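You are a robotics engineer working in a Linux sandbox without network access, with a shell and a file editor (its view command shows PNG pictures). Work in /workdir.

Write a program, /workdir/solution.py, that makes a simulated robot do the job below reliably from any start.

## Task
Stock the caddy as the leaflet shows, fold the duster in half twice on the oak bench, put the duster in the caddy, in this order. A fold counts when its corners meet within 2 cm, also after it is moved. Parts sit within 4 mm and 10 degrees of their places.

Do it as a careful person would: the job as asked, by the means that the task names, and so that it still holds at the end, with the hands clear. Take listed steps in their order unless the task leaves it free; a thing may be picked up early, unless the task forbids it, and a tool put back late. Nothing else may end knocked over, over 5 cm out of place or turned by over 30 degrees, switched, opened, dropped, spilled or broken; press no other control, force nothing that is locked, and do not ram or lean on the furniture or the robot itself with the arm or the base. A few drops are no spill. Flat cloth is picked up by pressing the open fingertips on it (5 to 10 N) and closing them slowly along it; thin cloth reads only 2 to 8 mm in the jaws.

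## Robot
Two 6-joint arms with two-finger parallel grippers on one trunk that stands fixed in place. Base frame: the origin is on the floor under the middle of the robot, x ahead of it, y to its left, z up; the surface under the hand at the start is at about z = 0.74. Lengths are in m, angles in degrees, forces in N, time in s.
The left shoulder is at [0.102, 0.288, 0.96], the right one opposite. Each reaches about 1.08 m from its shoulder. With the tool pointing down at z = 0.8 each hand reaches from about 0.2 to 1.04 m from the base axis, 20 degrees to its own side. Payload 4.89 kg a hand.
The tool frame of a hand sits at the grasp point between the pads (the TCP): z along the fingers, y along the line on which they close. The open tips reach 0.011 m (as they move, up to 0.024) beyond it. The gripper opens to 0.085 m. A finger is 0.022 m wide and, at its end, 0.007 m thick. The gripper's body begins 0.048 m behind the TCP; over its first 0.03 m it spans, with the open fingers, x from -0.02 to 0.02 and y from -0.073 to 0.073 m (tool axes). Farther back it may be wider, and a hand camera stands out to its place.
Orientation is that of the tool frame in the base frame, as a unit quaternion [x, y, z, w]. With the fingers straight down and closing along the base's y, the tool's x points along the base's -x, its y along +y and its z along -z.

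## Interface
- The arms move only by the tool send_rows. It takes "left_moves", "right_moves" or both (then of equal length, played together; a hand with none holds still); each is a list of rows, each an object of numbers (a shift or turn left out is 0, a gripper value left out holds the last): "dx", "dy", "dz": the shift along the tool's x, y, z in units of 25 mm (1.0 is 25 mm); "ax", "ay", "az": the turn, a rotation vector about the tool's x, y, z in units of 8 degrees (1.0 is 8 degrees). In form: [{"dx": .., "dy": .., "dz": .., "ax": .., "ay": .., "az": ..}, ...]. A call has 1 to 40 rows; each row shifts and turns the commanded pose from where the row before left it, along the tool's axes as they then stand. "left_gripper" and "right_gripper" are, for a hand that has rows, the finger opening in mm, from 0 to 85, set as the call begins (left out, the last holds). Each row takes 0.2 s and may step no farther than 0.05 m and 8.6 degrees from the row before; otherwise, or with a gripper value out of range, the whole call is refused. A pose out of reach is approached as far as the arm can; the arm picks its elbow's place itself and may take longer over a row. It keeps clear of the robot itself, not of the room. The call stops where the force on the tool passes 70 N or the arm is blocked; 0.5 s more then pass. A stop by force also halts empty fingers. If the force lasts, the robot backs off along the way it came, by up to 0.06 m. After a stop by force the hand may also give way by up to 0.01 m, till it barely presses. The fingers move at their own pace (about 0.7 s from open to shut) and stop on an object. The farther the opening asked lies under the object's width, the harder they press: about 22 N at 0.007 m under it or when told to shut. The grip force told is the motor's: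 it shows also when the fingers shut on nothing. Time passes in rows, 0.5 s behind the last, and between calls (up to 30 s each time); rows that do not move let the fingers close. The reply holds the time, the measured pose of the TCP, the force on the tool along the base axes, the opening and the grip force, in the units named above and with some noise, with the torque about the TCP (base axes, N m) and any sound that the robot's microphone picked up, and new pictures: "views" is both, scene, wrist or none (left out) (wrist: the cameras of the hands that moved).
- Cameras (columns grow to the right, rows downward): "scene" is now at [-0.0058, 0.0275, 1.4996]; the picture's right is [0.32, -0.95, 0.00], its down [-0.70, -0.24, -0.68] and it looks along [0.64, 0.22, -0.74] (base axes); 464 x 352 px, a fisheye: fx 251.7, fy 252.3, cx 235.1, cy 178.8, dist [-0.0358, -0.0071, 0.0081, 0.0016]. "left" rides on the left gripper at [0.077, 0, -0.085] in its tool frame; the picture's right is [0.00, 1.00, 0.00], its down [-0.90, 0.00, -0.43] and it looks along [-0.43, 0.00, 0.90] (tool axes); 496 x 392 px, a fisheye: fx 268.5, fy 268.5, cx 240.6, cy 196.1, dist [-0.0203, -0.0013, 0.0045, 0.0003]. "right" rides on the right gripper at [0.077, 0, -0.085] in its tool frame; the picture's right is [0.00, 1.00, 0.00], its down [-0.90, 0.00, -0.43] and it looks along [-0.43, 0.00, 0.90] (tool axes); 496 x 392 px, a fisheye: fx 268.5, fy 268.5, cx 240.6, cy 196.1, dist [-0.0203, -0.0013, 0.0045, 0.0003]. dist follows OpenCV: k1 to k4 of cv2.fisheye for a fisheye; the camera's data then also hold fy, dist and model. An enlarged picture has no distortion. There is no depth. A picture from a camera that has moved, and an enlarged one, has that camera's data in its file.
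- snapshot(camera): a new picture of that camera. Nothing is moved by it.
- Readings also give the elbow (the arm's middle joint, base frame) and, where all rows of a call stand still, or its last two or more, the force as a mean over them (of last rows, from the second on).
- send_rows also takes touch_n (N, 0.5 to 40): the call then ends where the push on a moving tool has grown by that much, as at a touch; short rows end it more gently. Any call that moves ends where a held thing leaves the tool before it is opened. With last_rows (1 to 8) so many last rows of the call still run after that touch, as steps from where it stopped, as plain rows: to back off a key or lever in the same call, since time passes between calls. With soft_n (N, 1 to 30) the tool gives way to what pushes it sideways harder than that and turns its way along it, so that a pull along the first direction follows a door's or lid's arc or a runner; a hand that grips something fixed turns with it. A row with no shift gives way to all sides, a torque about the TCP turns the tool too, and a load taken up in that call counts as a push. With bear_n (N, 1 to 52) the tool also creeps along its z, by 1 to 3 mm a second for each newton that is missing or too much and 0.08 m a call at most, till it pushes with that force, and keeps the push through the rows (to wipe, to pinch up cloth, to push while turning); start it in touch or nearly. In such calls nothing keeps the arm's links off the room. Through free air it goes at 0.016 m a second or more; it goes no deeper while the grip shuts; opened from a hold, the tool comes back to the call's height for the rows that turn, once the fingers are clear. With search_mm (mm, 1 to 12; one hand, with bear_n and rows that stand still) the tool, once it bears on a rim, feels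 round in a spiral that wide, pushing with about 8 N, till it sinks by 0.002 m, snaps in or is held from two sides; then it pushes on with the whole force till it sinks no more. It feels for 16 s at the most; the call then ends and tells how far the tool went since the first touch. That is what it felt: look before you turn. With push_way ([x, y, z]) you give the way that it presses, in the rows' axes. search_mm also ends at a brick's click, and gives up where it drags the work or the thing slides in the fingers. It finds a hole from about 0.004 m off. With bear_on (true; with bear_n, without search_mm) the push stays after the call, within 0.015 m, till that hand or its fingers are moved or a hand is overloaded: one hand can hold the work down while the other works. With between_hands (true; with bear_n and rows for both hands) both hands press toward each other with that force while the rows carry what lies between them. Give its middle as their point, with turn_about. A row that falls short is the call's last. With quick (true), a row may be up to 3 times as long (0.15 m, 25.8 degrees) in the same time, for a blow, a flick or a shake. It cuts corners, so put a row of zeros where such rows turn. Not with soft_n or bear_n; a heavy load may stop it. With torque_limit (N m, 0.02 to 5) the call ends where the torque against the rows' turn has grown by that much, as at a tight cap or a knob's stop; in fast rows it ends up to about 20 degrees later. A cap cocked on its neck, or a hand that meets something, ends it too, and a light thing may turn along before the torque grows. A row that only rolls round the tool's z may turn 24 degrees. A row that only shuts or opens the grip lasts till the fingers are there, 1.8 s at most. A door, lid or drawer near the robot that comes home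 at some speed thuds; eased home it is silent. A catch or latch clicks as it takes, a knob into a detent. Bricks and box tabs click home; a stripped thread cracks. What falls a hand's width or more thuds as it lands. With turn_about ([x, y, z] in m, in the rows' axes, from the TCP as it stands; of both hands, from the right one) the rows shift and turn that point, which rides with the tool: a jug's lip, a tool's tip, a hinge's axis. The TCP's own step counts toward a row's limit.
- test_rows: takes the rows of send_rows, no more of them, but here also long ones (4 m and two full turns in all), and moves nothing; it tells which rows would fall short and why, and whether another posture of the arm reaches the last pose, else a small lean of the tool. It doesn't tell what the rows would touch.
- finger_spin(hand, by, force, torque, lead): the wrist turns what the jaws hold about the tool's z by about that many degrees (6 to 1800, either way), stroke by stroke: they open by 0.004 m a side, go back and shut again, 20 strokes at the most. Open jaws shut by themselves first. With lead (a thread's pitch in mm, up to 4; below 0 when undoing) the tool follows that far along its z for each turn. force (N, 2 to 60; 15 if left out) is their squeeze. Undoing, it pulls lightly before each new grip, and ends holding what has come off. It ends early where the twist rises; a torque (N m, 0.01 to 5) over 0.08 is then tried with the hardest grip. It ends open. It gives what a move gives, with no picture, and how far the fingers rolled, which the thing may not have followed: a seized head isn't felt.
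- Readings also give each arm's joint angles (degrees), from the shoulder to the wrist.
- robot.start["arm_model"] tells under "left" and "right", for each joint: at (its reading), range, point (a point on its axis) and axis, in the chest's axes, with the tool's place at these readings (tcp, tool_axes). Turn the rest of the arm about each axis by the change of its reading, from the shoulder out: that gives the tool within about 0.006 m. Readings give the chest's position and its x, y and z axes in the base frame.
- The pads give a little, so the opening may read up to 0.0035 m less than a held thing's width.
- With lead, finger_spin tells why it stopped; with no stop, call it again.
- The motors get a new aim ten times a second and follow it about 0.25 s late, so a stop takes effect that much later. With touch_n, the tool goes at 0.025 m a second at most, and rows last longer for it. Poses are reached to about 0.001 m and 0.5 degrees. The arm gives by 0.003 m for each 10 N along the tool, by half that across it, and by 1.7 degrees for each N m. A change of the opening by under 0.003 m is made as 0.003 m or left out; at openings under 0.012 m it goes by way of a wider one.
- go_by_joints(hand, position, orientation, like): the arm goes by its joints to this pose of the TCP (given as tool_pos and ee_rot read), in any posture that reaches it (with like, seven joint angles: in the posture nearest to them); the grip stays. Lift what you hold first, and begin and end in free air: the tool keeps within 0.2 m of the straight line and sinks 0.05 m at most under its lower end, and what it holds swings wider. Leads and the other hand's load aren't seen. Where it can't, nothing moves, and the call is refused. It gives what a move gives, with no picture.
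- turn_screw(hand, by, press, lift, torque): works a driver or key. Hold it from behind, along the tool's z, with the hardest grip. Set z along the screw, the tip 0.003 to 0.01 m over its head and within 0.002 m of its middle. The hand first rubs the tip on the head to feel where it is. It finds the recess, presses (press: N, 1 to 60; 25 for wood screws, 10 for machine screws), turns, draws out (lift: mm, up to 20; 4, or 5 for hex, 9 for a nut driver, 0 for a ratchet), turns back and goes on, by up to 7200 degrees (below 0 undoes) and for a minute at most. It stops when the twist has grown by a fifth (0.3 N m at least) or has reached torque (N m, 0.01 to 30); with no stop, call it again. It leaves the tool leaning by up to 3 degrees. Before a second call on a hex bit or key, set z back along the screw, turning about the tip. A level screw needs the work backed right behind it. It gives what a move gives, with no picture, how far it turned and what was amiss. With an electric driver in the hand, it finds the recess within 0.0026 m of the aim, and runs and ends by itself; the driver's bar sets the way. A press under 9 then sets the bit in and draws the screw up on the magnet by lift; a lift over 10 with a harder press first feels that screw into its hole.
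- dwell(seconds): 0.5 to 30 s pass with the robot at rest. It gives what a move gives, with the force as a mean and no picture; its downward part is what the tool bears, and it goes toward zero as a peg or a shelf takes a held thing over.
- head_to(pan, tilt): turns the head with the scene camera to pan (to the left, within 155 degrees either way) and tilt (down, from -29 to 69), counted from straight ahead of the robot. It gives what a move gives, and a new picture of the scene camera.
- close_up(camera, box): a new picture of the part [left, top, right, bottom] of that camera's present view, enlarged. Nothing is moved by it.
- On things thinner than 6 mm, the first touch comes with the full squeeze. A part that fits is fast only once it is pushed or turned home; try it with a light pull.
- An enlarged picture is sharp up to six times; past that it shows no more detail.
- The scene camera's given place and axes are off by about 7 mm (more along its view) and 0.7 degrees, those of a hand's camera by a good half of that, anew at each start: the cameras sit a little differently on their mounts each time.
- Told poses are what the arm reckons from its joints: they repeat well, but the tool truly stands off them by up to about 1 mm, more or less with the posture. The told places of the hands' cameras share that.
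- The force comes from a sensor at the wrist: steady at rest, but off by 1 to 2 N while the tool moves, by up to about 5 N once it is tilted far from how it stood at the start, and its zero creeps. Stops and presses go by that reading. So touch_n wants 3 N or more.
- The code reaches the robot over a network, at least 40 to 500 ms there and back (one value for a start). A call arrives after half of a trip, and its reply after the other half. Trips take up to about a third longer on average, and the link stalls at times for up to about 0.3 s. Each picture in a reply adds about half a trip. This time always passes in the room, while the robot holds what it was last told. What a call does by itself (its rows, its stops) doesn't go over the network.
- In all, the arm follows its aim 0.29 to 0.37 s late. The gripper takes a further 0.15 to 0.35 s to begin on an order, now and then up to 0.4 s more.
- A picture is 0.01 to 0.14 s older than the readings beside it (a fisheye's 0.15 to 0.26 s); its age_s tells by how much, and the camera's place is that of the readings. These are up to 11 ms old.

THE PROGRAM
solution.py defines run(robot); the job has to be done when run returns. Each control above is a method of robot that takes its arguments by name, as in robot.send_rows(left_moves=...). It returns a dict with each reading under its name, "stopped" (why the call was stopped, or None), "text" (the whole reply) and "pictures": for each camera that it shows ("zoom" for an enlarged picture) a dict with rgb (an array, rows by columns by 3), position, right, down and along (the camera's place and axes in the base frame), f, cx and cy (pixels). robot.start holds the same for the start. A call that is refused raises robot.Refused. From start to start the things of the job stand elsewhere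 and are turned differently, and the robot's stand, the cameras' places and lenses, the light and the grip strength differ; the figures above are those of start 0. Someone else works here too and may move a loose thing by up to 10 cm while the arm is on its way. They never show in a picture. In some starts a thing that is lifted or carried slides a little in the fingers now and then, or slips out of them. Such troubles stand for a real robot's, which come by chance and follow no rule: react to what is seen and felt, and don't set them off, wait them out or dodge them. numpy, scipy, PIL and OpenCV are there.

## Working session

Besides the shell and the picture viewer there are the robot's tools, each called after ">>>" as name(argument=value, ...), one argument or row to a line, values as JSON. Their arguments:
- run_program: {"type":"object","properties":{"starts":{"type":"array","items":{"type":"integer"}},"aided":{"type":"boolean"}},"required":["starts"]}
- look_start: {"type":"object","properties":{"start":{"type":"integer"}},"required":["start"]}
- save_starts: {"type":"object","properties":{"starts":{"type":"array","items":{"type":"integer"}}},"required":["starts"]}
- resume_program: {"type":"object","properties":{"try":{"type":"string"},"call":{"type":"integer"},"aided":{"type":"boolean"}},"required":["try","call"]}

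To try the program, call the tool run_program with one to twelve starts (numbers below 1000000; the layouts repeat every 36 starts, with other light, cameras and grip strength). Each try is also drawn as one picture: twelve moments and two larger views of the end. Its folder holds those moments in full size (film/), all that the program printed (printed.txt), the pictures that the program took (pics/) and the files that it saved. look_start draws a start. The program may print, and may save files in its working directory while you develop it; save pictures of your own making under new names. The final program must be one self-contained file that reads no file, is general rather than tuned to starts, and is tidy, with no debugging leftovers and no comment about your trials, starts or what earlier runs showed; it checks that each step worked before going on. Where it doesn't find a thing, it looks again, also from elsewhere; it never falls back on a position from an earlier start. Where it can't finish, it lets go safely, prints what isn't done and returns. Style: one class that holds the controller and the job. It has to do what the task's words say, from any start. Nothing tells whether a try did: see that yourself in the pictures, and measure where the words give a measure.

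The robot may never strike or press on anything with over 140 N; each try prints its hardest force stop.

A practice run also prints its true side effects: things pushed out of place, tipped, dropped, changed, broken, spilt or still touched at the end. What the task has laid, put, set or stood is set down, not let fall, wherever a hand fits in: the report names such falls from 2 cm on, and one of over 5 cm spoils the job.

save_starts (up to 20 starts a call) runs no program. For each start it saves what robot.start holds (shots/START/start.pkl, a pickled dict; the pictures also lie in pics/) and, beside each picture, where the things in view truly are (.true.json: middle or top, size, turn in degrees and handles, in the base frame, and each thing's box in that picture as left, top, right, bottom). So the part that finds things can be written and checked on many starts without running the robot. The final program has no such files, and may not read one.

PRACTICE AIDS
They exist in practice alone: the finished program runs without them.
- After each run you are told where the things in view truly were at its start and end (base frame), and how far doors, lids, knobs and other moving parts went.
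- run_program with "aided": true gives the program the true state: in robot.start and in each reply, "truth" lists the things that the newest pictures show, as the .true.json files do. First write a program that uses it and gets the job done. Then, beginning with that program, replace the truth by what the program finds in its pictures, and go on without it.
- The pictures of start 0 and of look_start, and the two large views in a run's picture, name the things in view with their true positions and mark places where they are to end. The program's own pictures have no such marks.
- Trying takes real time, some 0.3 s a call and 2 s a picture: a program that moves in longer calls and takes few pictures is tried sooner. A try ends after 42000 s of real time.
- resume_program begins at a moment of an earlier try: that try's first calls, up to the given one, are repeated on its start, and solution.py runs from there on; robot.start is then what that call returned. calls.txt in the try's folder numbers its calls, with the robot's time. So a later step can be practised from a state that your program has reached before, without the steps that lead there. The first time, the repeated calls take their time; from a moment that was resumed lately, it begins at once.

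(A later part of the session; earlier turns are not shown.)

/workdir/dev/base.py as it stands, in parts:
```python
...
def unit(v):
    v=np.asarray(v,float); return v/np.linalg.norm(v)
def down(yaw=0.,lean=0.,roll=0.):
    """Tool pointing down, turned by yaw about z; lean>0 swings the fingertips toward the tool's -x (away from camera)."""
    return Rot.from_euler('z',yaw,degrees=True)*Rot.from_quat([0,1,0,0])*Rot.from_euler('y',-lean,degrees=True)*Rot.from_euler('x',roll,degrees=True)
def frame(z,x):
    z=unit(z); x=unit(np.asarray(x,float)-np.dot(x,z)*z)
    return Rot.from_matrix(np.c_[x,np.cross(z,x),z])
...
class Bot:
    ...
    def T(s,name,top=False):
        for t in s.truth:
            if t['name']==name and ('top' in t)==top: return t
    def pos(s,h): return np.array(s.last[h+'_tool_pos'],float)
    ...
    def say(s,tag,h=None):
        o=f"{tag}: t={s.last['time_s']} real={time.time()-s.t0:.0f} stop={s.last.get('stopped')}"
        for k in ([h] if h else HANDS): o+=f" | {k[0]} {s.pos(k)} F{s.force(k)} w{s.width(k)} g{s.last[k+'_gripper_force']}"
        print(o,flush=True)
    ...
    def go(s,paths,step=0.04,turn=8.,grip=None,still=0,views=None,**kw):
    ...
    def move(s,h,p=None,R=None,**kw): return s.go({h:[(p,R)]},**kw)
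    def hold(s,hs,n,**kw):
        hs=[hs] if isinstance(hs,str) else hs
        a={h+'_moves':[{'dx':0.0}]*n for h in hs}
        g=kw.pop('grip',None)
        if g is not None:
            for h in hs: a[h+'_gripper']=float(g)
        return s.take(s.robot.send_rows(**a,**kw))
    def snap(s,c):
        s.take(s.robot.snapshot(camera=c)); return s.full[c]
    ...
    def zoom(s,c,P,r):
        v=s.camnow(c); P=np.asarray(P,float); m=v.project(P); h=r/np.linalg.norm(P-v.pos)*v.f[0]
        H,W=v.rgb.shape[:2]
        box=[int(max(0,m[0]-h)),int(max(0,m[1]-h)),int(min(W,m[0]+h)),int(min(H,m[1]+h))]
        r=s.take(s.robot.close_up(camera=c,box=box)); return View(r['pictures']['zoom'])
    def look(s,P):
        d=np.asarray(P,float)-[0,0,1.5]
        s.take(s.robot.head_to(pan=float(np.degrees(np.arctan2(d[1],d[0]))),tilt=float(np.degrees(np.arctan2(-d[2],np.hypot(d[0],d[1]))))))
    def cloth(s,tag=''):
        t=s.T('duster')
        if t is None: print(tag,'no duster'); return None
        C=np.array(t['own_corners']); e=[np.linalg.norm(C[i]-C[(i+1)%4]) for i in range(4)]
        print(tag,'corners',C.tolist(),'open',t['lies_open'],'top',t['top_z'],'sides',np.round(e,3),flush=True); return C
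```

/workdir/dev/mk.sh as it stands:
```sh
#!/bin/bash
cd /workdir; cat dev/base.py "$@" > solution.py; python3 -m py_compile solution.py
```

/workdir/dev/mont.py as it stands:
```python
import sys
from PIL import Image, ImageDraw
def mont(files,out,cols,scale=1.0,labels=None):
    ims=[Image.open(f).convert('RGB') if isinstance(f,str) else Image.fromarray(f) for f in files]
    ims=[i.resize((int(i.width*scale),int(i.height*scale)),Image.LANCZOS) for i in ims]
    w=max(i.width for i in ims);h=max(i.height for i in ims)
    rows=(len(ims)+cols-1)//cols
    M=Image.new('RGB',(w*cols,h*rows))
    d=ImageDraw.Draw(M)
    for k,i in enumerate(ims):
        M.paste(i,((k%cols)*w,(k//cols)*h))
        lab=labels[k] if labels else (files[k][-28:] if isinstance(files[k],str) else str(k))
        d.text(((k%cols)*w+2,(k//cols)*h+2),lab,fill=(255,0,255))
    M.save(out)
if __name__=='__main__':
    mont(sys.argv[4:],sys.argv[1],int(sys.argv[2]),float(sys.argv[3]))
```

>>> run_program(
  starts=[1,4,8,13,14,19,22,25,27,30,32,34],
  aided=true,
)

```text
start 1: the program ran to its end; ended at 4 s after 3 calls; force stops 0; side effects: none; picture: runs/004_start1/film.png
truly, at the start (base frame, m): stubby brush middle [0.679, 0.364, 0.786], turned -134.0 degrees; air puffer middle [0.487, 0.298, 0.795], turned -100.0 degrees; cleaner bottle middle [0.474, 0.385, 0.785], turned 51.0 degrees; swab tube middle [0.609, 0.349, 0.783], turned -93.0 degrees; duster middle [0.688, 0.004, 0.761], its own corners [[0.632, -0.032, 0.741], [0.588, 0.054, 0.741], [0.728, -0.046, 0.779], [0.7, -0.05, 0.745]], 21% lying open; oak bench top [0.728, -0.02, 0.74], turned -90.0 degrees; caddy top [0.571, -0.325, 0.746], turned -90.0 degrees; caddy middle [0.598, -0.325, 0.755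], turned -90.0 degrees; cleaning job board middle [0.59, 0.312, 0.744], turned -91.0 degrees; leaflet middle [0.874, 0.042, 0.873], turned -96.0 degrees
truly, at the end (base frame, m): stubby brush middle [0.679, 0.364, 0.786], turned -134.0 degrees; air puffer middle [0.487, 0.298, 0.795], turned -100.0 degrees; cleaner bottle middle [0.474, 0.385, 0.785], turned 51.0 degrees; swab tube middle [0.609, 0.349, 0.783], turned -93.0 degrees; duster middle [0.688, 0.004, 0.761], its own corners [[0.632, -0.032, 0.741], [0.588, 0.054, 0.741], [0.728, -0.046, 0.779], [0.7, -0.05, 0.745]], 21% lying open; caddy top [0.571, -0.325, 0.746], turned -90.0 degrees; caddy middle [0.598, -0.325, 0.755], turned -90.0 degrees; cleaning job board middle [0.59, 0.312, 0.744], turned -91.0 degrees; leaflet middle [0.874, 0.042, 0.873], turned -96.0 degrees
a: t=3.3 real=4 stop=None | l [0.6281 0.3396 1.0346] F[0.  0.2 0. ] w0.0852 g0.1 | r [ 0.6474 -0.3254  1.0053] F[0.1 0.2 0.2] w0.0852 g0.1

start 4: the program ran to its end; ended at 4 s after 3 calls; force stops 0; side effects: none; picture: runs/004_start4/film.png
truly, at the start (base frame, m): stubby brush middle [0.639, 0.45, 0.786], turned -144.0 degrees; air puffer middle [0.513, 0.48, 0.795], turned -8.0 degrees; cleaner bottle middle [0.668, 0.387, 0.785], turned 97.0 degrees; swab tube middle [0.597, 0.461, 0.783], turned 119.0 degrees; duster middle [0.718, 0.129, 0.762], its own corners [[0.663, 0.102, 0.741], [0.637, 0.184, 0.741], [0.799, 0.139, 0.741], [0.748, 0.027, 0.741]], 22% lying open; oak bench top [0.778, 0.13, 0.74], turned -90.0 degrees; caddy top [0.621, -0.175, 0.746], turned -90.0 degrees; cleaning job board middle [0.623, 0.431, 0.744], turned -103.0 degrees; caddy middle [0.648, -0.175, 0.755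], turned -90.0 degrees
truly, at the end (base frame, m): stubby brush middle [0.639, 0.45, 0.786], turned -144.0 degrees; air puffer middle [0.513, 0.48, 0.795], turned -8.0 degrees; cleaner bottle middle [0.668, 0.387, 0.785], turned 97.0 degrees; swab tube middle [0.597, 0.461, 0.783], turned 119.0 degrees; duster middle [0.718, 0.129, 0.762], its own corners [[0.663, 0.102, 0.741], [0.637, 0.184, 0.741], [0.799, 0.139, 0.741], [0.748, 0.027, 0.741]], 22% lying open; oak bench top [0.778, 0.13, 0.74], turned -90.0 degrees; caddy top [0.621, -0.175, 0.746], turned -90.0 degrees; caddy middle [0.648, -0.175, 0.755], turned -90.0 degrees; cleaning job board middle [0.623, 0.431, 0.744], turned -103.0 degrees; leaflet middle [0.958, 0.215, 0.873], turned -83.0 degrees
a: t=3.5 real=4 stop=None | l [0.6778 0.4898 1.0349] F[-1.4  0.5 -0.5] w0.0851 g0.1 | r [ 0.6984 -0.1748  1.0055] F[ 0.1  0.5 -0.6] w0.0851 g0.0

start 8: the program ran to its end; ended at 4 s after 3 calls; force stops 0; side effects: none; picture: runs/004_start8/film.png
truly, at the start (base frame, m): stubby brush middle [0.528, 0.537, 0.786], turned 50.0 degrees; air puffer middle [0.572, 0.336, 0.761], turned 5.0 degrees; cleaner bottle middle [0.675, 0.351, 0.754], turned 4.0 degrees; swab tube middle [0.49, 0.469, 0.783], turned 165.0 degrees; duster middle [0.618, 0.153, 0.762], its own corners [[0.561, 0.091, 0.752], [0.531, 0.193, 0.741], [0.643, 0.113, 0.79], [0.689, 0.073, 0.741]], 19% lying open; oak bench top [0.678, 0.13, 0.74], turned -90.0 degrees; caddy top [0.521, -0.175, 0.746], turned -90.0 degrees; cleaning job board middle [0.548, 0.465, 0.744], turned -90.0 degrees; caddy middle [0.548, -0.175, 0.755], turned -90.0 degrees; leaflet middle [0.802, 0.177, 0.873], turned -93.0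 degrees
truly, at the end (base frame, m): stubby brush middle [0.528, 0.537, 0.786], turned 50.0 degrees; air puffer middle [0.572, 0.336, 0.761], turned 5.0 degrees; cleaner bottle middle [0.675, 0.351, 0.754], turned 4.0 degrees; swab tube middle [0.49, 0.469, 0.783], turned 165.0 degrees; duster middle [0.618, 0.153, 0.762], its own corners [[0.561, 0.091, 0.752], [0.531, 0.193, 0.741], [0.643, 0.113, 0.79], [0.689, 0.073, 0.741]], 19% lying open; oak bench top [0.678, 0.13, 0.74], turned -90.0 degrees; caddy top [0.521, -0.175, 0.746], turned -90.0 degrees; caddy middle [0.548, -0.175, 0.755], turned -90.0 degrees; cleaning job board middle [0.548, 0.465, 0.744], turned -90.0 degrees; leaflet middle [0.802, 0.177, 0.873], turned -93.0 degrees
a: t=3.2 real=4 stop=None | l [0.5778 0.49   1.035 ] F[ 0.2 -0.3 -0.1] w0.0853 g0.0 | r [ 0.5972 -0.1752  1.0048] F[-0.2  0.7  0. ] w0.0853 g0.1

start 13: the program ran to its end; ended at 3 s after 3 calls; force stops 0; side effects: none; picture: runs/004_start13/film.png
truly, at the start (base frame, m): stubby brush middle [0.537, 0.244, 0.786], turned -151.0 degrees; air puffer middle [0.497, 0.119, 0.761], turned -23.0 degrees; cleaner bottle middle [0.43, 0.313, 0.785], turned 53.0 degrees; swab tube middle [0.387, 0.247, 0.749], turned -93.0 degrees; duster middle [0.571, -0.045, 0.763], its own corners [[0.525, -0.095, 0.741], [0.488, -0.007, 0.741], [0.573, -0.06, 0.797], [0.589, -0.136, 0.741]], 19% lying open; oak bench top [0.678, -0.07, 0.74], turned -90.0 degrees; caddy top [0.521, -0.375, 0.746], turned -90.0 degrees; caddy middle [0.548, -0.375, 0.755], turned -90.0 degrees; cleaning job board middle [0.548, 0.265, 0.744], turned -90.0 degrees; leaflet middle [0.837, 0.036, 0.873], turned -95.0 degrees
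truly, at the end (base frame, m): stubby brush middle [0.537, 0.244, 0.786], turned -151.0 degrees; air puffer middle [0.497, 0.119, 0.761], turned -23.0 degrees; cleaner bottle middle [0.43, 0.313, 0.785], turned 53.0 degrees; swab tube middle [0.387, 0.247, 0.749], turned -93.0 degrees; duster middle [0.571, -0.045, 0.763], its own corners [[0.525, -0.095, 0.741], [0.488, -0.007, 0.741], [0.573, -0.06, 0.797], [0.589, -0.136, 0.741]], 19% lying open; oak bench top [0.678, -0.07, 0.74], turned -90.0 degrees; caddy top [0.521, -0.375, 0.746], turned -90.0 degrees; caddy middle [0.548, -0.375, 0.755], turned -90.0 degrees; cleaning job board middle [0.548, 0.265, 0.744], turned -90.0 degrees; leaflet middle [0.837, 0.036, 0.873], turned -95.0 degrees
a: t=2.8 real=4 stop=None | l [0.5782 0.2899 1.0356] F[0.3 0.2 0.1] w0.0851 g0.1 | r [ 0.5977 -0.3749  1.0049] F[-0.4  0.1  0.1] w0.0851 g0.0

start 14: the program ran to its end; ended at 3 s after 3 calls; force stops 0; side effects: none; picture: runs/004_start14/film.png
truly, at the start (base frame, m): stubby brush middle [0.528, 0.395, 0.786], turned -60.0 degrees; air puffer middle [0.636, 0.39, 0.795], turned 160.0 degrees; cleaner bottle middle [0.815, 0.394, 0.754], turned 90.0 degrees; swab tube middle [0.555, 0.347, 0.783], turned -6.0 degrees; duster middle [0.695, 0.109, 0.759], its own corners [[0.634, 0.093, 0.741], [0.598, 0.156, 0.741], [0.695, 0.086, 0.774], [0.718, 0.04, 0.741]], 20% lying open; oak bench top [0.778, 0.08, 0.74], turned -90.0 degrees; caddy top [0.621, -0.225, 0.746], turned -90.0 degrees; caddy middle [0.648, -0.225, 0.755], turned -90.0 degrees; cleaning job board middle [0.648, 0.415, 0.744], turned -90.0 degrees
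truly, at the end (base frame, m): stubby brush middle [0.528, 0.395, 0.786], turned -60.0 degrees; air puffer middle [0.636, 0.39, 0.795], turned 160.0 degrees; cleaner bottle middle [0.815, 0.394, 0.754], turned 90.0 degrees; swab tube middle [0.555, 0.347, 0.783], turned -6.0 degrees; duster middle [0.695, 0.109, 0.759], its own corners [[0.634, 0.093, 0.741], [0.598, 0.156, 0.741], [0.695, 0.086, 0.774], [0.718, 0.04, 0.741]], 20% lying open; oak bench top [0.778, 0.08, 0.74], turned -90.0 degrees; caddy top [0.621, -0.225, 0.746], turned -90.0 degrees; caddy middle [0.648, -0.225, 0.755], turned -90.0 degrees; cleaning job board middle [0.648, 0.415, 0.744], turned -90.0 degrees; leaflet middle [0.923, 0.061, 0.873], turned -86.0 degrees
a: t=3.1 real=4 stop=None | l [0.6779 0.4401 1.0354] F[-0.5 -0.2  0.3] w0.0852 g0.0 | r [ 0.698  -0.2254  1.005 ] F[-0.2 -0.2 -0.1] w0.0852 g0.2

start 19: the program ran to its end; ended at 3 s after 3 calls; force stops 0; side effects: none; picture: runs/004_start19/film.png
truly, at the start (base frame, m): stubby brush middle [0.449, 0.42, 0.786], turned 143.0 degrees; air puffer middle [0.629, 0.445, 0.795], turned 53.0 degrees; cleaner bottle middle [0.52, 0.475, 0.785], turned 163.0 degrees; swab tube middle [0.573, 0.465, 0.783], turned -62.0 degrees; duster middle [0.647, 0.155, 0.759], its own corners [[0.586, 0.107, 0.741], [0.547, 0.196, 0.747], [0.656, 0.119, 0.786], [0.716, 0.085, 0.741]], 21% lying open; caddy top [0.521, -0.175, 0.746], turned -90.0 degrees; cleaning job board middle [0.539, 0.432, 0.744], turned -96.0 degrees; caddy middle [0.548, -0.175, 0.755], turned -90.0 degrees; leaflet middle [0.846, 0.233, 0.873], turned -81.0 degrees
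truly, at the end (base frame, m): stubby brush middle [0.449, 0.42, 0.786], turned 143.0 degrees; air puffer middle [0.629, 0.445, 0.795], turned 53.0 degrees; cleaner bottle middle [0.52, 0.475, 0.785], turned 163.0 degrees; swab tube middle [0.573, 0.465, 0.783], turned -62.0 degrees; duster middle [0.647, 0.155, 0.759], its own corners [[0.586, 0.107, 0.741], [0.547, 0.196, 0.747], [0.656, 0.119, 0.786], [0.716, 0.085, 0.741]], 21% lying open; oak bench top [0.678, 0.13, 0.74], turned -90.0 degrees; caddy top [0.521, -0.175, 0.746], turned -90.0 degrees; caddy middle [0.548, -0.175, 0.755], turned -90.0 degrees; cleaning job board middle [0.539, 0.432, 0.744], turned -96.0 degrees; leaflet middle [0.846, 0.233, 0.873], turned -81.0 degrees
a: t=3.0 real=3 stop=None | l [0.578  0.4902 1.0349] F[-0.2  0.   0. ] w0.0853 g0.1 | r [ 0.5981 -0.1752  1.0051] F[-0.2  0.2 -0.1] w0.0853 g0.0

start 22: the program ran to its end; ended at 4 s after 3 calls; force stops 0; side effects: none; picture: runs/004_start22/film.png
truly, at the start (base frame, m): stubby brush middle [0.493, 0.339, 0.786], turned 45.0 degrees; air puffer middle [0.668, 0.241, 0.795], turned -75.0 degrees; cleaner bottle middle [0.543, 0.32, 0.785], turned -101.0 degrees; swab tube middle [0.654, 0.387, 0.783], turned -114.0 degrees; duster middle [0.606, -0.007, 0.757], its own corners [[0.545, -0.045, 0.741], [0.492, 0.009, 0.744], [0.672, -0.014, 0.741], [0.618, -0.083, 0.746]], 25% lying open; oak bench top [0.678, -0.02, 0.74], turned -90.0 degrees; caddy top [0.521, -0.325, 0.746], turned -90.0 degrees; cleaning job board middle [0.548, 0.315, 0.744], turned -90.0 degrees; caddy middle [0.548, -0.325, 0.755], turned -90.0 degrees; leaflet middle [0.863, 0.05, 0.873], turned -95.0 degrees
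truly, at the end (base frame, m): stubby brush middle [0.493, 0.339, 0.786], turned 45.0 degrees; air puffer middle [0.668, 0.241, 0.795], turned -75.0 degrees; cleaner bottle middle [0.543, 0.32, 0.785], turned -101.0 degrees; swab tube middle [0.654, 0.387, 0.783], turned -114.0 degrees; duster middle [0.606, -0.007, 0.757], its own corners [[0.545, -0.045, 0.741], [0.492, 0.009, 0.744], [0.672, -0.014, 0.741], [0.618, -0.083, 0.746]], 25% lying open; oak bench top [0.678, -0.02, 0.74], turned -90.0 degrees; caddy top [0.521, -0.325, 0.746], turned -90.0 degrees; caddy middle [0.548, -0.325, 0.755], turned -90.0 degrees; cleaning job board middle [0.548, 0.315, 0.744], turned -90.0 degrees
a: t=3.4 real=5 stop=None | l [0.5782 0.3403 1.035 ] F[ 0.1 -0.7 -1. ] w0.0852 g0.0 | r [ 0.5977 -0.325   1.0049] F[0.7 0.5 0.2] w0.0852 g0.0

start 25: the program ran to its end; ended at 4 s after 3 calls; force stops 0; side effects: none; picture: runs/004_start25/film.png
truly, at the start (base frame, m): stubby brush middle [0.43, 0.426, 0.786], turned -49.0 degrees; air puffer middle [0.631, 0.433, 0.795], turned -120.0 degrees; cleaner bottle middle [0.709, 0.369, 0.754], turned 90.0 degrees; swab tube middle [0.524, 0.334, 0.783], turned 135.0 degrees; duster middle [0.596, 0.051, 0.76], its own corners [[0.546, 0.005, 0.741], [0.502, 0.093, 0.746], [0.607, 0.019, 0.792], [0.653, -0.025, 0.741]], 19% lying open; oak bench top [0.678, 0.03, 0.74], turned -90.0 degrees; caddy top [0.521, -0.275, 0.746], turned -90.0 degrees; cleaning job board middle [0.548, 0.365, 0.744], turned -90.0 degrees; caddy middle [0.548, -0.275, 0.755], turned -90.0 degrees; leaflet middle [0.825, 0.05, 0.873], turned -95.0 degrees
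truly, at the end (base frame, m): stubby brush middle [0.43, 0.426, 0.786], turned -49.0 degrees; air puffer middle [0.631, 0.433, 0.795], turned -120.0 degrees; cleaner bottle middle [0.709, 0.369, 0.754], turned 90.0 degrees; swab tube middle [0.524, 0.334, 0.783], turned 135.0 degrees; duster middle [0.596, 0.051, 0.76], its own corners [[0.546, 0.005, 0.741], [0.502, 0.093, 0.746], [0.607, 0.019, 0.792], [0.653, -0.025, 0.741]], 19% lying open; oak bench top [0.678, 0.03, 0.74], turned -90.0 degrees; caddy top [0.521, -0.275, 0.746], turned -90.0 degrees; caddy middle [0.548, -0.275, 0.755], turned -90.0 degrees; cleaning job board middle [0.548, 0.365, 0.744], turned -90.0 degrees; leaflet middle [0.825, 0.05, 0.873], turned -95.0 degrees
a: t=3.4 real=4 stop=None | l [0.5774 0.3901 1.0348] F[ 0.6 -0.5  0.2] w0.0853 g0.0 | r [ 0.5983 -0.2753  1.0055] F[1.2 1.  0. ] w0.0853 g0.1

start 27: the program ran to its end; ended at 5 s after 3 calls; force stops 0; side effects: none; picture: runs/004_start27/film.png
truly, at the start (base frame, m): stubby brush middle [0.504, 0.293, 0.752], turned -81.0 degrees; air puffer middle [0.66, 0.433, 0.795], turned -175.0 degrees; cleaner bottle middle [0.551, 0.423, 0.785], turned -169.0 degrees; swab tube middle [0.648, 0.38, 0.783], turned -95.0 degrees; duster middle [0.694, 0.062, 0.76], its own corners [[0.633, 0.027, 0.741], [0.594, 0.104, 0.741], [0.71, 0.025, 0.783], [0.744, -0.017, 0.741]], 21% lying open; oak bench top [0.778, 0.03, 0.74], turned -90.0 degrees; caddy top [0.621, -0.275, 0.746], turned -90.0 degrees; caddy middle [0.648, -0.275, 0.755], turned -90.0 degrees; cleaning job board middle [0.673, 0.364, 0.744], turned -90.0 degrees
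truly, at the end (base frame, m): stubby brush middle [0.504, 0.293, 0.752], turned -81.0 degrees; air puffer middle [0.66, 0.433, 0.795], turned -175.0 degrees; cleaner bottle middle [0.551, 0.423, 0.785], turned -169.0 degrees; swab tube middle [0.648, 0.38, 0.783], turned -95.0 degrees; duster middle [0.694, 0.062, 0.76], its own corners [[0.633, 0.027, 0.741], [0.594, 0.104, 0.741], [0.71, 0.025, 0.783], [0.744, -0.017, 0.741]], 21% lying open; oak bench top [0.778, 0.03, 0.74], turned -90.0 degrees; caddy top [0.621, -0.275, 0.746], turned -90.0 degrees; caddy middle [0.648, -0.275, 0.755], turned -90.0 degrees; cleaning job board middle [0.673, 0.364, 0.744], turned -90.0 degrees
a: t=3.6 real=4 stop=None | l [0.6781 0.3901 1.0345] F[-0.6 -0.5  0.1] w0.0853 g0.1 | r [ 0.6975 -0.2751  1.0049] F[-0.2  0.2  0.7] w0.0853 g0.0

start 30: the program ran to its end; ended at 5 s after 3 calls; force stops 0; side effects: none; picture: runs/004_start30/film.png
truly, at the start (base frame, m): stubby brush middle [0.428, 0.379, 0.786], turned -46.0 degrees; air puffer middle [0.624, 0.477, 0.795], turned 162.0 degrees; cleaner bottle middle [0.554, 0.369, 0.785], turned 150.0 degrees; swab tube middle [0.449, 0.488, 0.783], turned -84.0 degrees; duster middle [0.586, 0.073, 0.765], its own corners [[0.539, 0.035, 0.741], [0.49, 0.108, 0.743], [0.593, 0.055, 0.799], [0.655, -0.02, 0.747]], 20% lying open; oak bench top [0.678, 0.08, 0.74], turned -90.0 degrees; caddy top [0.521, -0.225, 0.746], turned -90.0 degrees; cleaning job board middle [0.548, 0.415, 0.744], turned -90.0 degrees; caddy middle [0.548, -0.225, 0.755], turned -90.0 degrees; leaflet middle [0.852, 0.146, 0.873], turned -90.0 degrees
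truly, at the end (base frame, m): stubby brush middle [0.428, 0.379, 0.786], turned -46.0 degrees; air puffer middle [0.624, 0.477, 0.795], turned 162.0 degrees; cleaner bottle middle [0.554, 0.369, 0.785], turned 150.0 degrees; swab tube middle [0.449, 0.488, 0.783], turned -84.0 degrees; duster middle [0.586, 0.073, 0.765], its own corners [[0.539, 0.035, 0.741], [0.49, 0.108, 0.743], [0.593, 0.055, 0.799], [0.655, -0.02, 0.747]], 20% lying open; oak bench top [0.678, 0.08, 0.74], turned -90.0 degrees; caddy top [0.521, -0.225, 0.746], turned -90.0 degrees; caddy middle [0.548, -0.225, 0.755], turned -90.0 degrees; cleaning job board middle [0.548, 0.415, 0.744], turned -90.0 degrees; leaflet middle [0.852, 0.146, 0.873], turned -90.0 degrees
a: t=4.0 real=5 stop=None | l [0.5775 0.4397 1.0346] F[-1.   0.4  0.1] w0.0853 g0.1 | r [ 0.5984 -0.2242  1.0055] F[-0.2  0.   0.3] w0.0853 g0.1

start 32: the program ran to its end; ended at 4 s after 3 calls; force stops 0; side effects: none; picture: runs/004_start32/film.png
truly, at the start (base frame, m): stubby brush middle [0.759, 0.378, 0.752], turned -108.0 degrees; air puffer middle [0.475, 0.509, 0.795], turned -154.0 degrees; cleaner bottle middle [0.507, 0.423, 0.785], turned -124.0 degrees; swab tube middle [0.581, 0.51, 0.783], turned -35.0 degrees; duster middle [0.645, 0.172, 0.759], its own corners [[0.595, 0.13, 0.741], [0.547, 0.207, 0.742], [0.634, 0.152, 0.78], [0.736, 0.114, 0.748]], 20% lying open; oak bench top [0.728, 0.13, 0.74], turned -90.0 degrees; caddy top [0.571, -0.175, 0.746], turned -90.0 degrees; caddy middle [0.598, -0.175, 0.755], turned -90.0 degrees; cleaning job board middle [0.598, 0.465, 0.744], turned -90.0 degrees
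truly, at the end (base frame, m): stubby brush middle [0.759, 0.378, 0.752], turned -108.0 degrees; air puffer middle [0.475, 0.509, 0.795], turned -154.0 degrees; cleaner bottle middle [0.507, 0.423, 0.785], turned -124.0 degrees; swab tube middle [0.581, 0.51, 0.783], turned -35.0 degrees; duster middle [0.645, 0.172, 0.759], its own corners [[0.595, 0.13, 0.741], [0.547, 0.207, 0.742], [0.634, 0.152, 0.78], [0.736, 0.114, 0.748]], 20% lying open; oak bench top [0.728, 0.13, 0.74], turned -90.0 degrees; caddy top [0.571, -0.175, 0.746], turned -90.0 degrees; caddy middle [0.598, -0.175, 0.755], turned -90.0 degrees; cleaning job board middle [0.598, 0.465, 0.744], turned -90.0 degrees; leaflet middle [0.892, 0.238, 0.873], turned -90.0 degrees
a: t=3.4 real=4 stop=None | l [0.6279 0.4897 1.0348] F[-0.2 -0.4  0.5] w0.0852 g0.2 | r [ 0.6477 -0.1749  1.0048] F[-0.1 -0.1  0.1] w0.0852 g0.1

start 34: the program ran to its end; ended at 4 s after 3 calls; force stops 0; side effects: none; picture: runs/004_start34/film.png
truly, at the start (base frame, m): stubby brush middle [0.665, 0.318, 0.786], turned 171.0 degrees; air puffer middle [0.471, 0.326, 0.761], turned -81.0 degrees; cleaner bottle middle [0.748, 0.296, 0.785], turned -105.0 degrees; swab tube middle [0.616, 0.304, 0.783], turned -176.0 degrees; duster middle [0.676, -0.06, 0.76], its own corners [[0.623, -0.116, 0.741], [0.58, -0.017, 0.741], [0.688, -0.099, 0.795], [0.734, -0.141, 0.741]], 20% lying open; oak bench top [0.778, -0.07, 0.74], turned -90.0 degrees; caddy top [0.621, -0.375, 0.746], turned -90.0 degrees; cleaning job board middle [0.648, 0.265, 0.744], turned -90.0 degrees; caddy middle [0.648, -0.375, 0.755], turned -90.0 degrees; leaflet middle [0.968, -0.076, 0.873], turned -93.0 degrees
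truly, at the end (base frame, m): stubby brush middle [0.665, 0.318, 0.786], turned 171.0 degrees; air puffer middle [0.471, 0.326, 0.761], turned -81.0 degrees; cleaner bottle middle [0.748, 0.296, 0.785], turned -105.0 degrees; swab tube middle [0.616, 0.304, 0.783], turned -176.0 degrees; duster middle [0.676, -0.06, 0.76], its own corners [[0.623, -0.116, 0.741], [0.58, -0.017, 0.741], [0.688, -0.099, 0.795], [0.734, -0.141, 0.741]], 20% lying open; oak bench top [0.778, -0.07, 0.74], turned -90.0 degrees; caddy top [0.621, -0.375, 0.746], turned -90.0 degrees; caddy middle [0.648, -0.375, 0.755], turned -90.0 degrees; cleaning job board middle [0.648, 0.265, 0.744], turned -90.0 degrees; leaflet middle [0.968, -0.076, 0.873], turned -93.0 degrees
a: t=3.1 real=4 stop=None | l [0.6777 0.2898 1.035 ] F[ 0.  -0.3  0.1] w0.0852 g0.0 | r [ 0.6974 -0.375   1.0053] F[ 0.2  0.3 -0.7] w0.0852 g0.1
```

```bash
cd /workdir; ls runs; python3 dev/mont.py /tmp/m1.png 4 1 $(ls runs/*/pics/003_zoom.png | tail -12); cat runs/*start34/printed.txt
```

```text
003_start0
004_start1
004_start13
004_start14
004_start19
004_start22
004_start25
004_start27
004_start30
004_start32
004_start34
004_start4
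004_start8
a: t=3.1 real=4 stop=None | l [0.6777 0.2898 1.035 ] F[ 0.  -0.3  0.1] w0.0852 g0.0 | r [ 0.6974 -0.375   1.0053] F[ 0.2  0.3 -0.7] w0.0852 g0.1
```

View /tmp/m1.png

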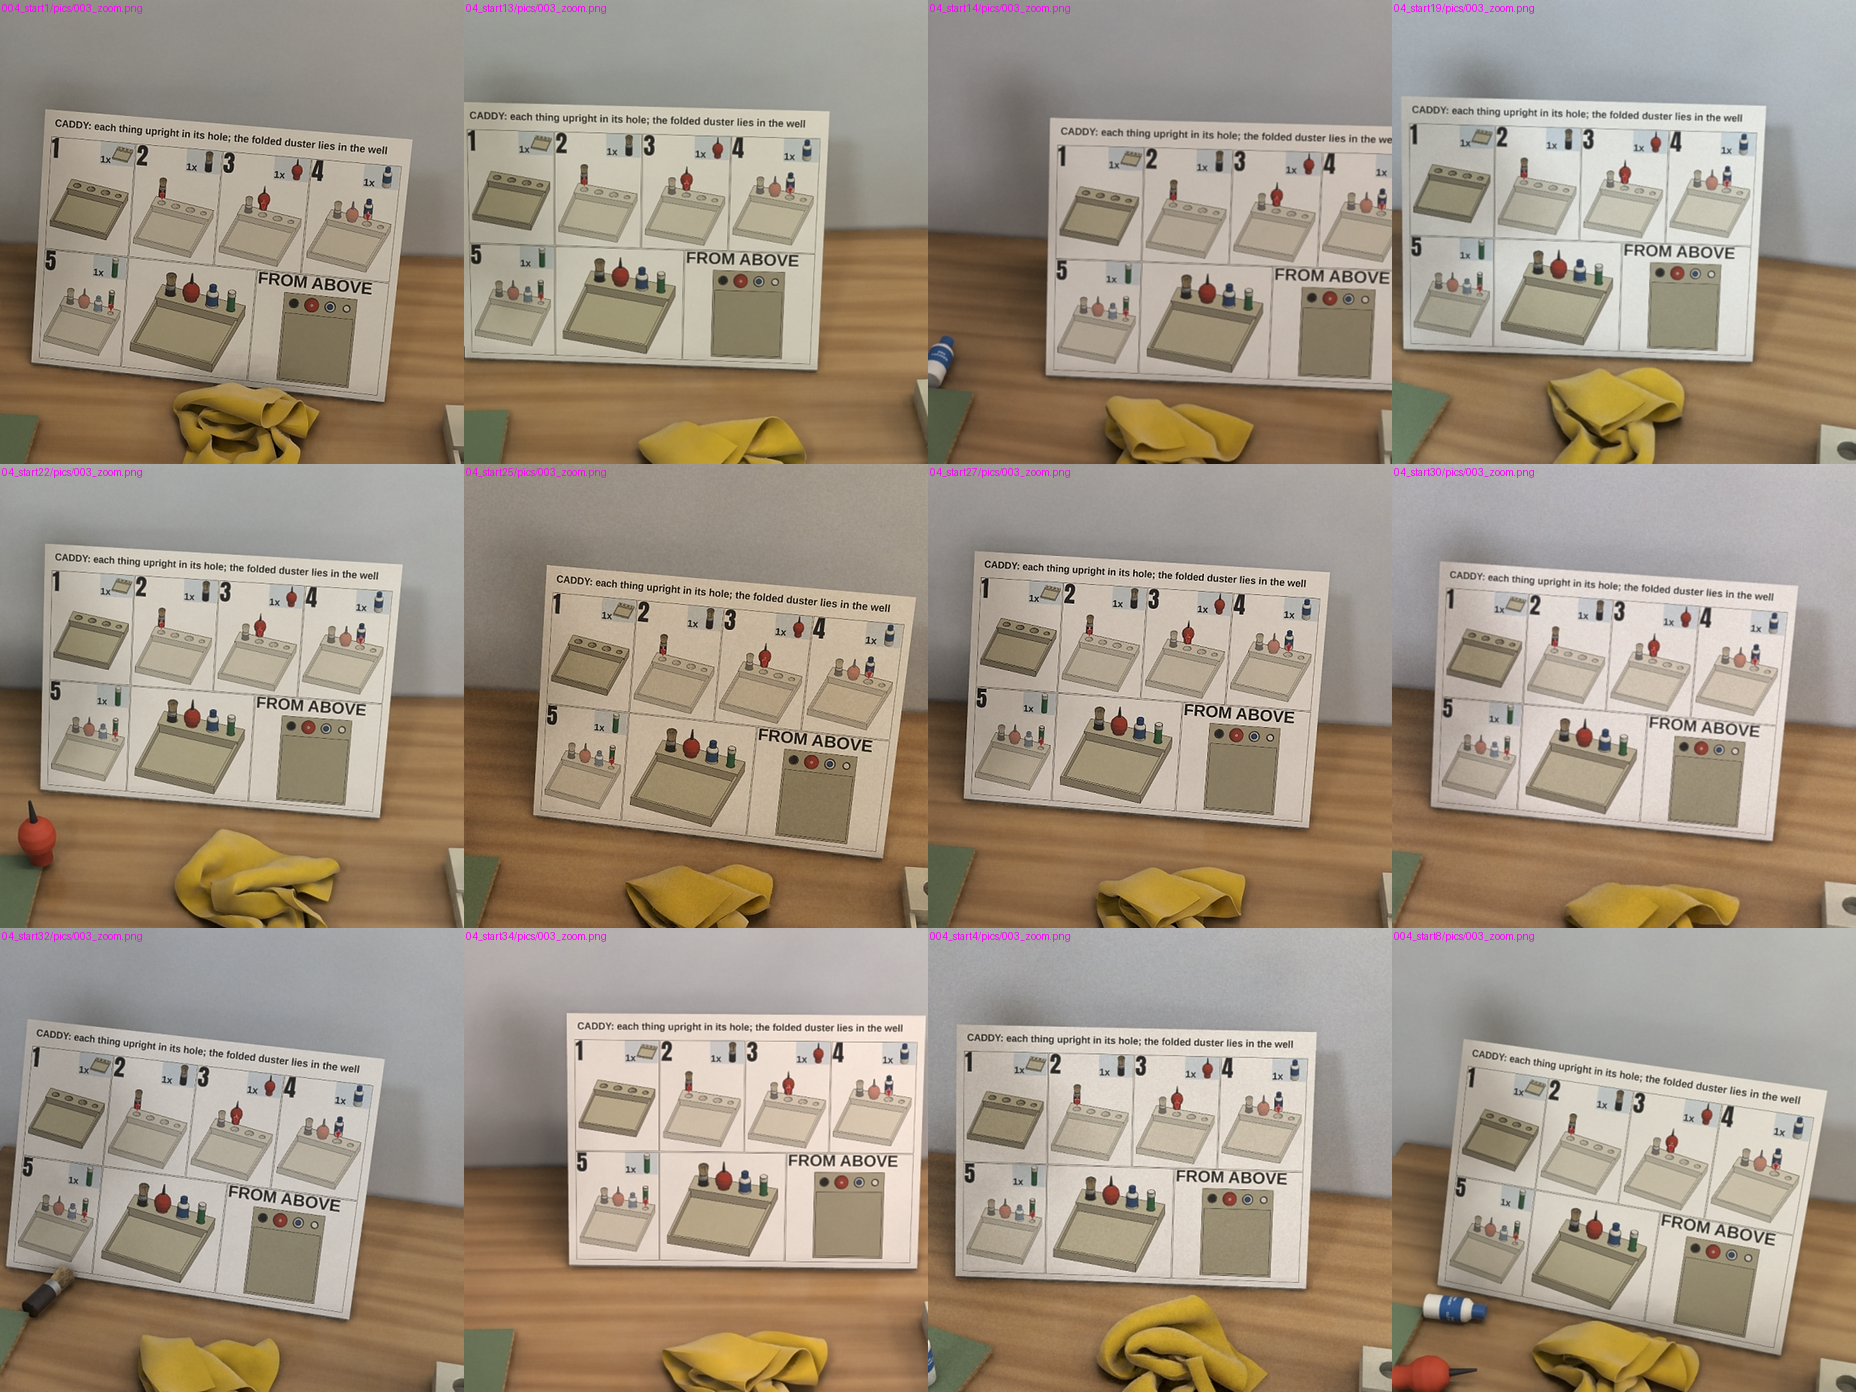

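```bash
cd /workdir
cat > dev/e2.py <<'E'
def run(robot):
    b=Bot(robot)
    cad=np.array(b.T('caddy')['centre']); B=cad+[0.13,0.305,0]
    C=b.cloth('start'); m=np.array(b.T('duster')['centre'])
    c=C[1]; u=unit((m-c)*[1,1,0])
    b.go({'right':[(cad+[-0.05,-0.05,0.25],down())],'left':[(m+[0.0,0.0,0.17],down())]},views='wrist')
    b.zoom('left',m,0.13)
    b.look(m); 
    yaw=np.degrees(np.arctan2(u[1],u[0]))
    p=c+u*0.012; p[2]=0.79
    b.move('left',p,down(yaw),grip=45)
    b.zoom('left',c,0.06)
    p[2]=0.74
    b.move('left',p,step=0.005,touch_n=5); b.say('touch','left')
    b.zoom('scene',m,0.14)
    for g in (35,25,15,0):
        b.hold('left',3,grip=g,bear_n=7); b.say('g','left')
    b.zoom('left',c,0.06)
    b.move('left',b.pos('left')+[0,0,0.05],step=0.01); b.say('up','left')
    b.zoom('left',b.pos('left'),0.06)
    top=B+[-0.18,0.03,0.47]
    b.move('left',top,step=0.025,still=3); b.say('up','left')
    b.look(top-[0,0,0.2]); b.cloth('hang')
    b.zoom('scene',top-[0,0,0.2],0.26)
    b.move('right',top+[0,-0.3,-0.28],frame([0,1,0],[0,0,1]),views='wrist'); b.say('r')
    b.cloth('hang')
    for a in (45,90,135):
        b.move('left',None,down(yaw+a),still=3)
        b.snap('right');b.cloth('hang')
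        b.zoom('scene',top-[0,0,0.2],0.26)
    b.say('end')
E
dev/mk.sh dev/e2.py
```

```text
(no output)
```

>>> run_program(
  starts=[0],
  aided=true,
)

```text
start 0: the program ran to its end; ended at 38 s after 27 calls; force stops 0; side effects: duster is still touched; picture: runs/005_start0/film.png
truly, at the start (base frame, m): stubby brush middle [0.499, 0.344, 0.786], turned -158.0 degrees; air puffer middle [0.643, 0.434, 0.795], turned 141.0 degrees; cleaner bottle middle [0.582, 0.459, 0.785], turned 41.0 degrees; swab tube middle [0.435, 0.467, 0.783], turned -29.0 degrees; duster middle [0.638, 0.136, 0.759], its own corners [[0.581, 0.111, 0.741], [0.549, 0.187, 0.741], [0.624, 0.12, 0.776], [0.659, 0.075, 0.741]], 21% lying open; oak bench top [0.678, 0.08, 0.74], turned -90.0 degrees; caddy top [0.521, -0.225, 0.746], turned -90.0 degrees; cleaning job board middle [0.548, 0.415, 0.744], turned -90.0 degrees; caddy middle [0.548, -0.225, 0.755], turned -90.0 degrees; leaflet middle [0.846, 0.062, 0.873], turned -99.0 degrees
truly, at the end (base frame, m): stubby brush middle [0.499, 0.344, 0.786], turned -158.0 degrees; air puffer middle [0.643, 0.434, 0.795], turned 141.0 degrees; cleaner bottle middle [0.582, 0.459, 0.785], turned 41.0 degrees; swab tube middle [0.435, 0.467, 0.783], turned -29.0 degrees; duster middle [0.492, 0.135, 1.014], its own corners [[0.484, 0.127, 0.943], [0.502, 0.096, 1.202], [0.486, 0.112, 0.936], [0.493, 0.178, 0.816]], 16% lying open; oak bench top [0.678, 0.08, 0.74], turned -90.0 degrees; caddy top [0.521, -0.225, 0.746], turned -90.0 degrees; caddy middle [0.548, -0.225, 0.755], turned -90.0 degrees; leaflet middle [0.846, 0.062, 0.873], turned -99.0 degrees
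start corners [[0.581, 0.111, 0.741], [0.549, 0.187, 0.741], [0.624, 0.12, 0.776], [0.659, 0.075, 0.741]] open 0.21 top 0.791 sides [0.082 0.106 0.067 0.086]
touch: t=9.9 real=11 stop=stopped in row 8 (left hand): the force on the tool changed by as much as was asked; the commanded pose now lies on the row's line, as far along as the tool got | l [0.5593 0.1799 0.7632] F[0.  1.2 2.1] w0.0456 g0.0
g: t=12.1 real=18 stop=None | l [0.5593 0.1799 0.7646] F[-0.6 -1.1  7.4] w0.0343 g2.0
g: t=13.8 real=24 stop=None | l [0.5596 0.1799 0.7651] F[-0.4 -0.9  6.7] w0.0252 g2.0
g: t=15.6 real=29 stop=None | l [0.5597 0.1802 0.7655] F[-1.1 -0.8  6.9] w0.0133 g0.9
g: t=17.6 real=37 stop=None | l [0.5593 0.1795 0.7654] F[-0.5 -0.8  6.7] w0.0024 g22.1
up: t=19.5 real=46 stop=None | l [0.5593 0.1804 0.8124] F[ 0.5  0.1 -0.6] w0.0024 g21.8
up: t=24.4 real=65 stop=None | l [0.4982 0.1098 1.2256] F[ 0.4  1.1 -0.7] w0.0024 g21.6
hang corners [[0.515, 0.107, 0.943], [0.485, 0.117, 1.203], [0.499, 0.112, 0.935], [0.547, 0.06, 0.815]] open 0.16 top 1.221 sides [0.262 0.268 0.139 0.14 ]
r: t=29.5 real=85 stop=None | l [0.4981 0.1097 1.2256] F[ 0.3  0.3 -0.4] w0.0024 g21.5 | r [ 0.4984 -0.1897  0.9451] F[-0.3 -4.6 -3.2] w0.0852 g0.0
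hang corners [[0.517, 0.107, 0.943], [0.485, 0.117, 1.203], [0.501, 0.113, 0.935], [0.548, 0.064, 0.815]] open 0.15 top 1.221 sides [0.262 0.269 0.138 0.139]
hang corners [[0.515, 0.121, 0.942], [0.484, 0.106, 1.202], [0.5, 0.119, 0.935], [0.565, 0.114, 0.815]] open 0.15 top 1.22 sides [0.262 0.268 0.137 0.137]
hang corners [[0.503, 0.129, 0.942], [0.491, 0.097, 1.202], [0.492, 0.12, 0.935], [0.541, 0.164, 0.815]] open 0.16 top 1.221 sides [0.262 0.268 0.137 0.137]
hang corners [[0.485, 0.128, 0.943], [0.502, 0.096, 1.202], [0.486, 0.112, 0.935], [0.501, 0.178, 0.816]] open 0.16 top 1.221 sides [0.262 0.268 0.137 0.137]
end: t=38.0 real=123 stop=None | l [0.4982 0.1099 1.2256] F[ 0.6  0.7 -0.4] w0.0024 g21.6 | r [ 0.4983 -0.1899  0.9451] F[-0.2 -4.7 -3.3] w0.0852 g0.1
```

```bash
cd /workdir; D=$(ls -d runs/* | tail -1); cat $D/printed.txt; python3 dev/mont.py /tmp/m1.png 5 0.8 $(ls $D/pics/*.png | tail -n +4)
```

```text
start corners [[0.581, 0.111, 0.741], [0.549, 0.187, 0.741], [0.624, 0.12, 0.776], [0.659, 0.075, 0.741]] open 0.21 top 0.791 sides [0.082 0.106 0.067 0.086]
touch: t=9.9 real=11 stop=stopped in row 8 (left hand): the force on the tool changed by as much as was asked; the commanded pose now lies on the row's line, as far along as the tool got | l [0.5593 0.1799 0.7632] F[0.  1.2 2.1] w0.0456 g0.0
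g: t=12.1 real=18 stop=None | l [0.5593 0.1799 0.7646] F[-0.6 -1.1  7.4] w0.0343 g2.0
g: t=13.8 real=24 stop=None | l [0.5596 0.1799 0.7651] F[-0.4 -0.9  6.7] w0.0252 g2.0
g: t=15.6 real=29 stop=None | l [0.5597 0.1802 0.7655] F[-1.1 -0.8  6.9] w0.0133 g0.9
g: t=17.6 real=37 stop=None | l [0.5593 0.1795 0.7654] F[-0.5 -0.8  6.7] w0.0024 g22.1
up: t=19.5 real=46 stop=None | l [0.5593 0.1804 0.8124] F[ 0.5  0.1 -0.6] w0.0024 g21.8
up: t=24.4 real=65 stop=None | l [0.4982 0.1098 1.2256] F[ 0.4  1.1 -0.7] w0.0024 g21.6
hang corners [[0.515, 0.107, 0.943], [0.485, 0.117, 1.203], [0.499, 0.112, 0.935], [0.547, 0.06, 0.815]] open 0.16 top 1.221 sides [0.262 0.268 0.139 0.14 ]
r: t=29.5 real=85 stop=None | l [0.4981 0.1097 1.2256] F[ 0.3  0.3 -0.4] w0.0024 g21.5 | r [ 0.4984 -0.1897  0.9451] F[-0.3 -4.6 -3.2] w0.0852 g0.0
hang corners [[0.517, 0.107, 0.943], [0.485, 0.117, 1.203], [0.501, 0.113, 0.935], [0.548, 0.064, 0.815]] open 0.15 top 1.221 sides [0.262 0.269 0.138 0.139]
hang corners [[0.515, 0.121, 0.942], [0.484, 0.106, 1.202], [0.5, 0.119, 0.935], [0.565, 0.114, 0.815]] open 0.15 top 1.22 sides [0.262 0.268 0.137 0.137]
hang corners [[0.503, 0.129, 0.942], [0.491, 0.097, 1.202], [0.492, 0.12, 0.935], [0.541, 0.164, 0.815]] open 0.16 top 1.221 sides [0.262 0.268 0.137 0.137]
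hang corners [[0.485, 0.128, 0.943], [0.502, 0.096, 1.202], [0.486, 0.112, 0.935], [0.501, 0.178, 0.816]] open 0.16 top 1.221 sides [0.262 0.268 0.137 0.137]
end: t=38.0 real=123 stop=None | l [0.4982 0.1099 1.2256] F[ 0.6  0.7 -0.4] w0.0024 g21.6 | r [ 0.4983 -0.1899  0.9451] F[-0.2 -4.7 -3.3] w0.0852 g0.1
```

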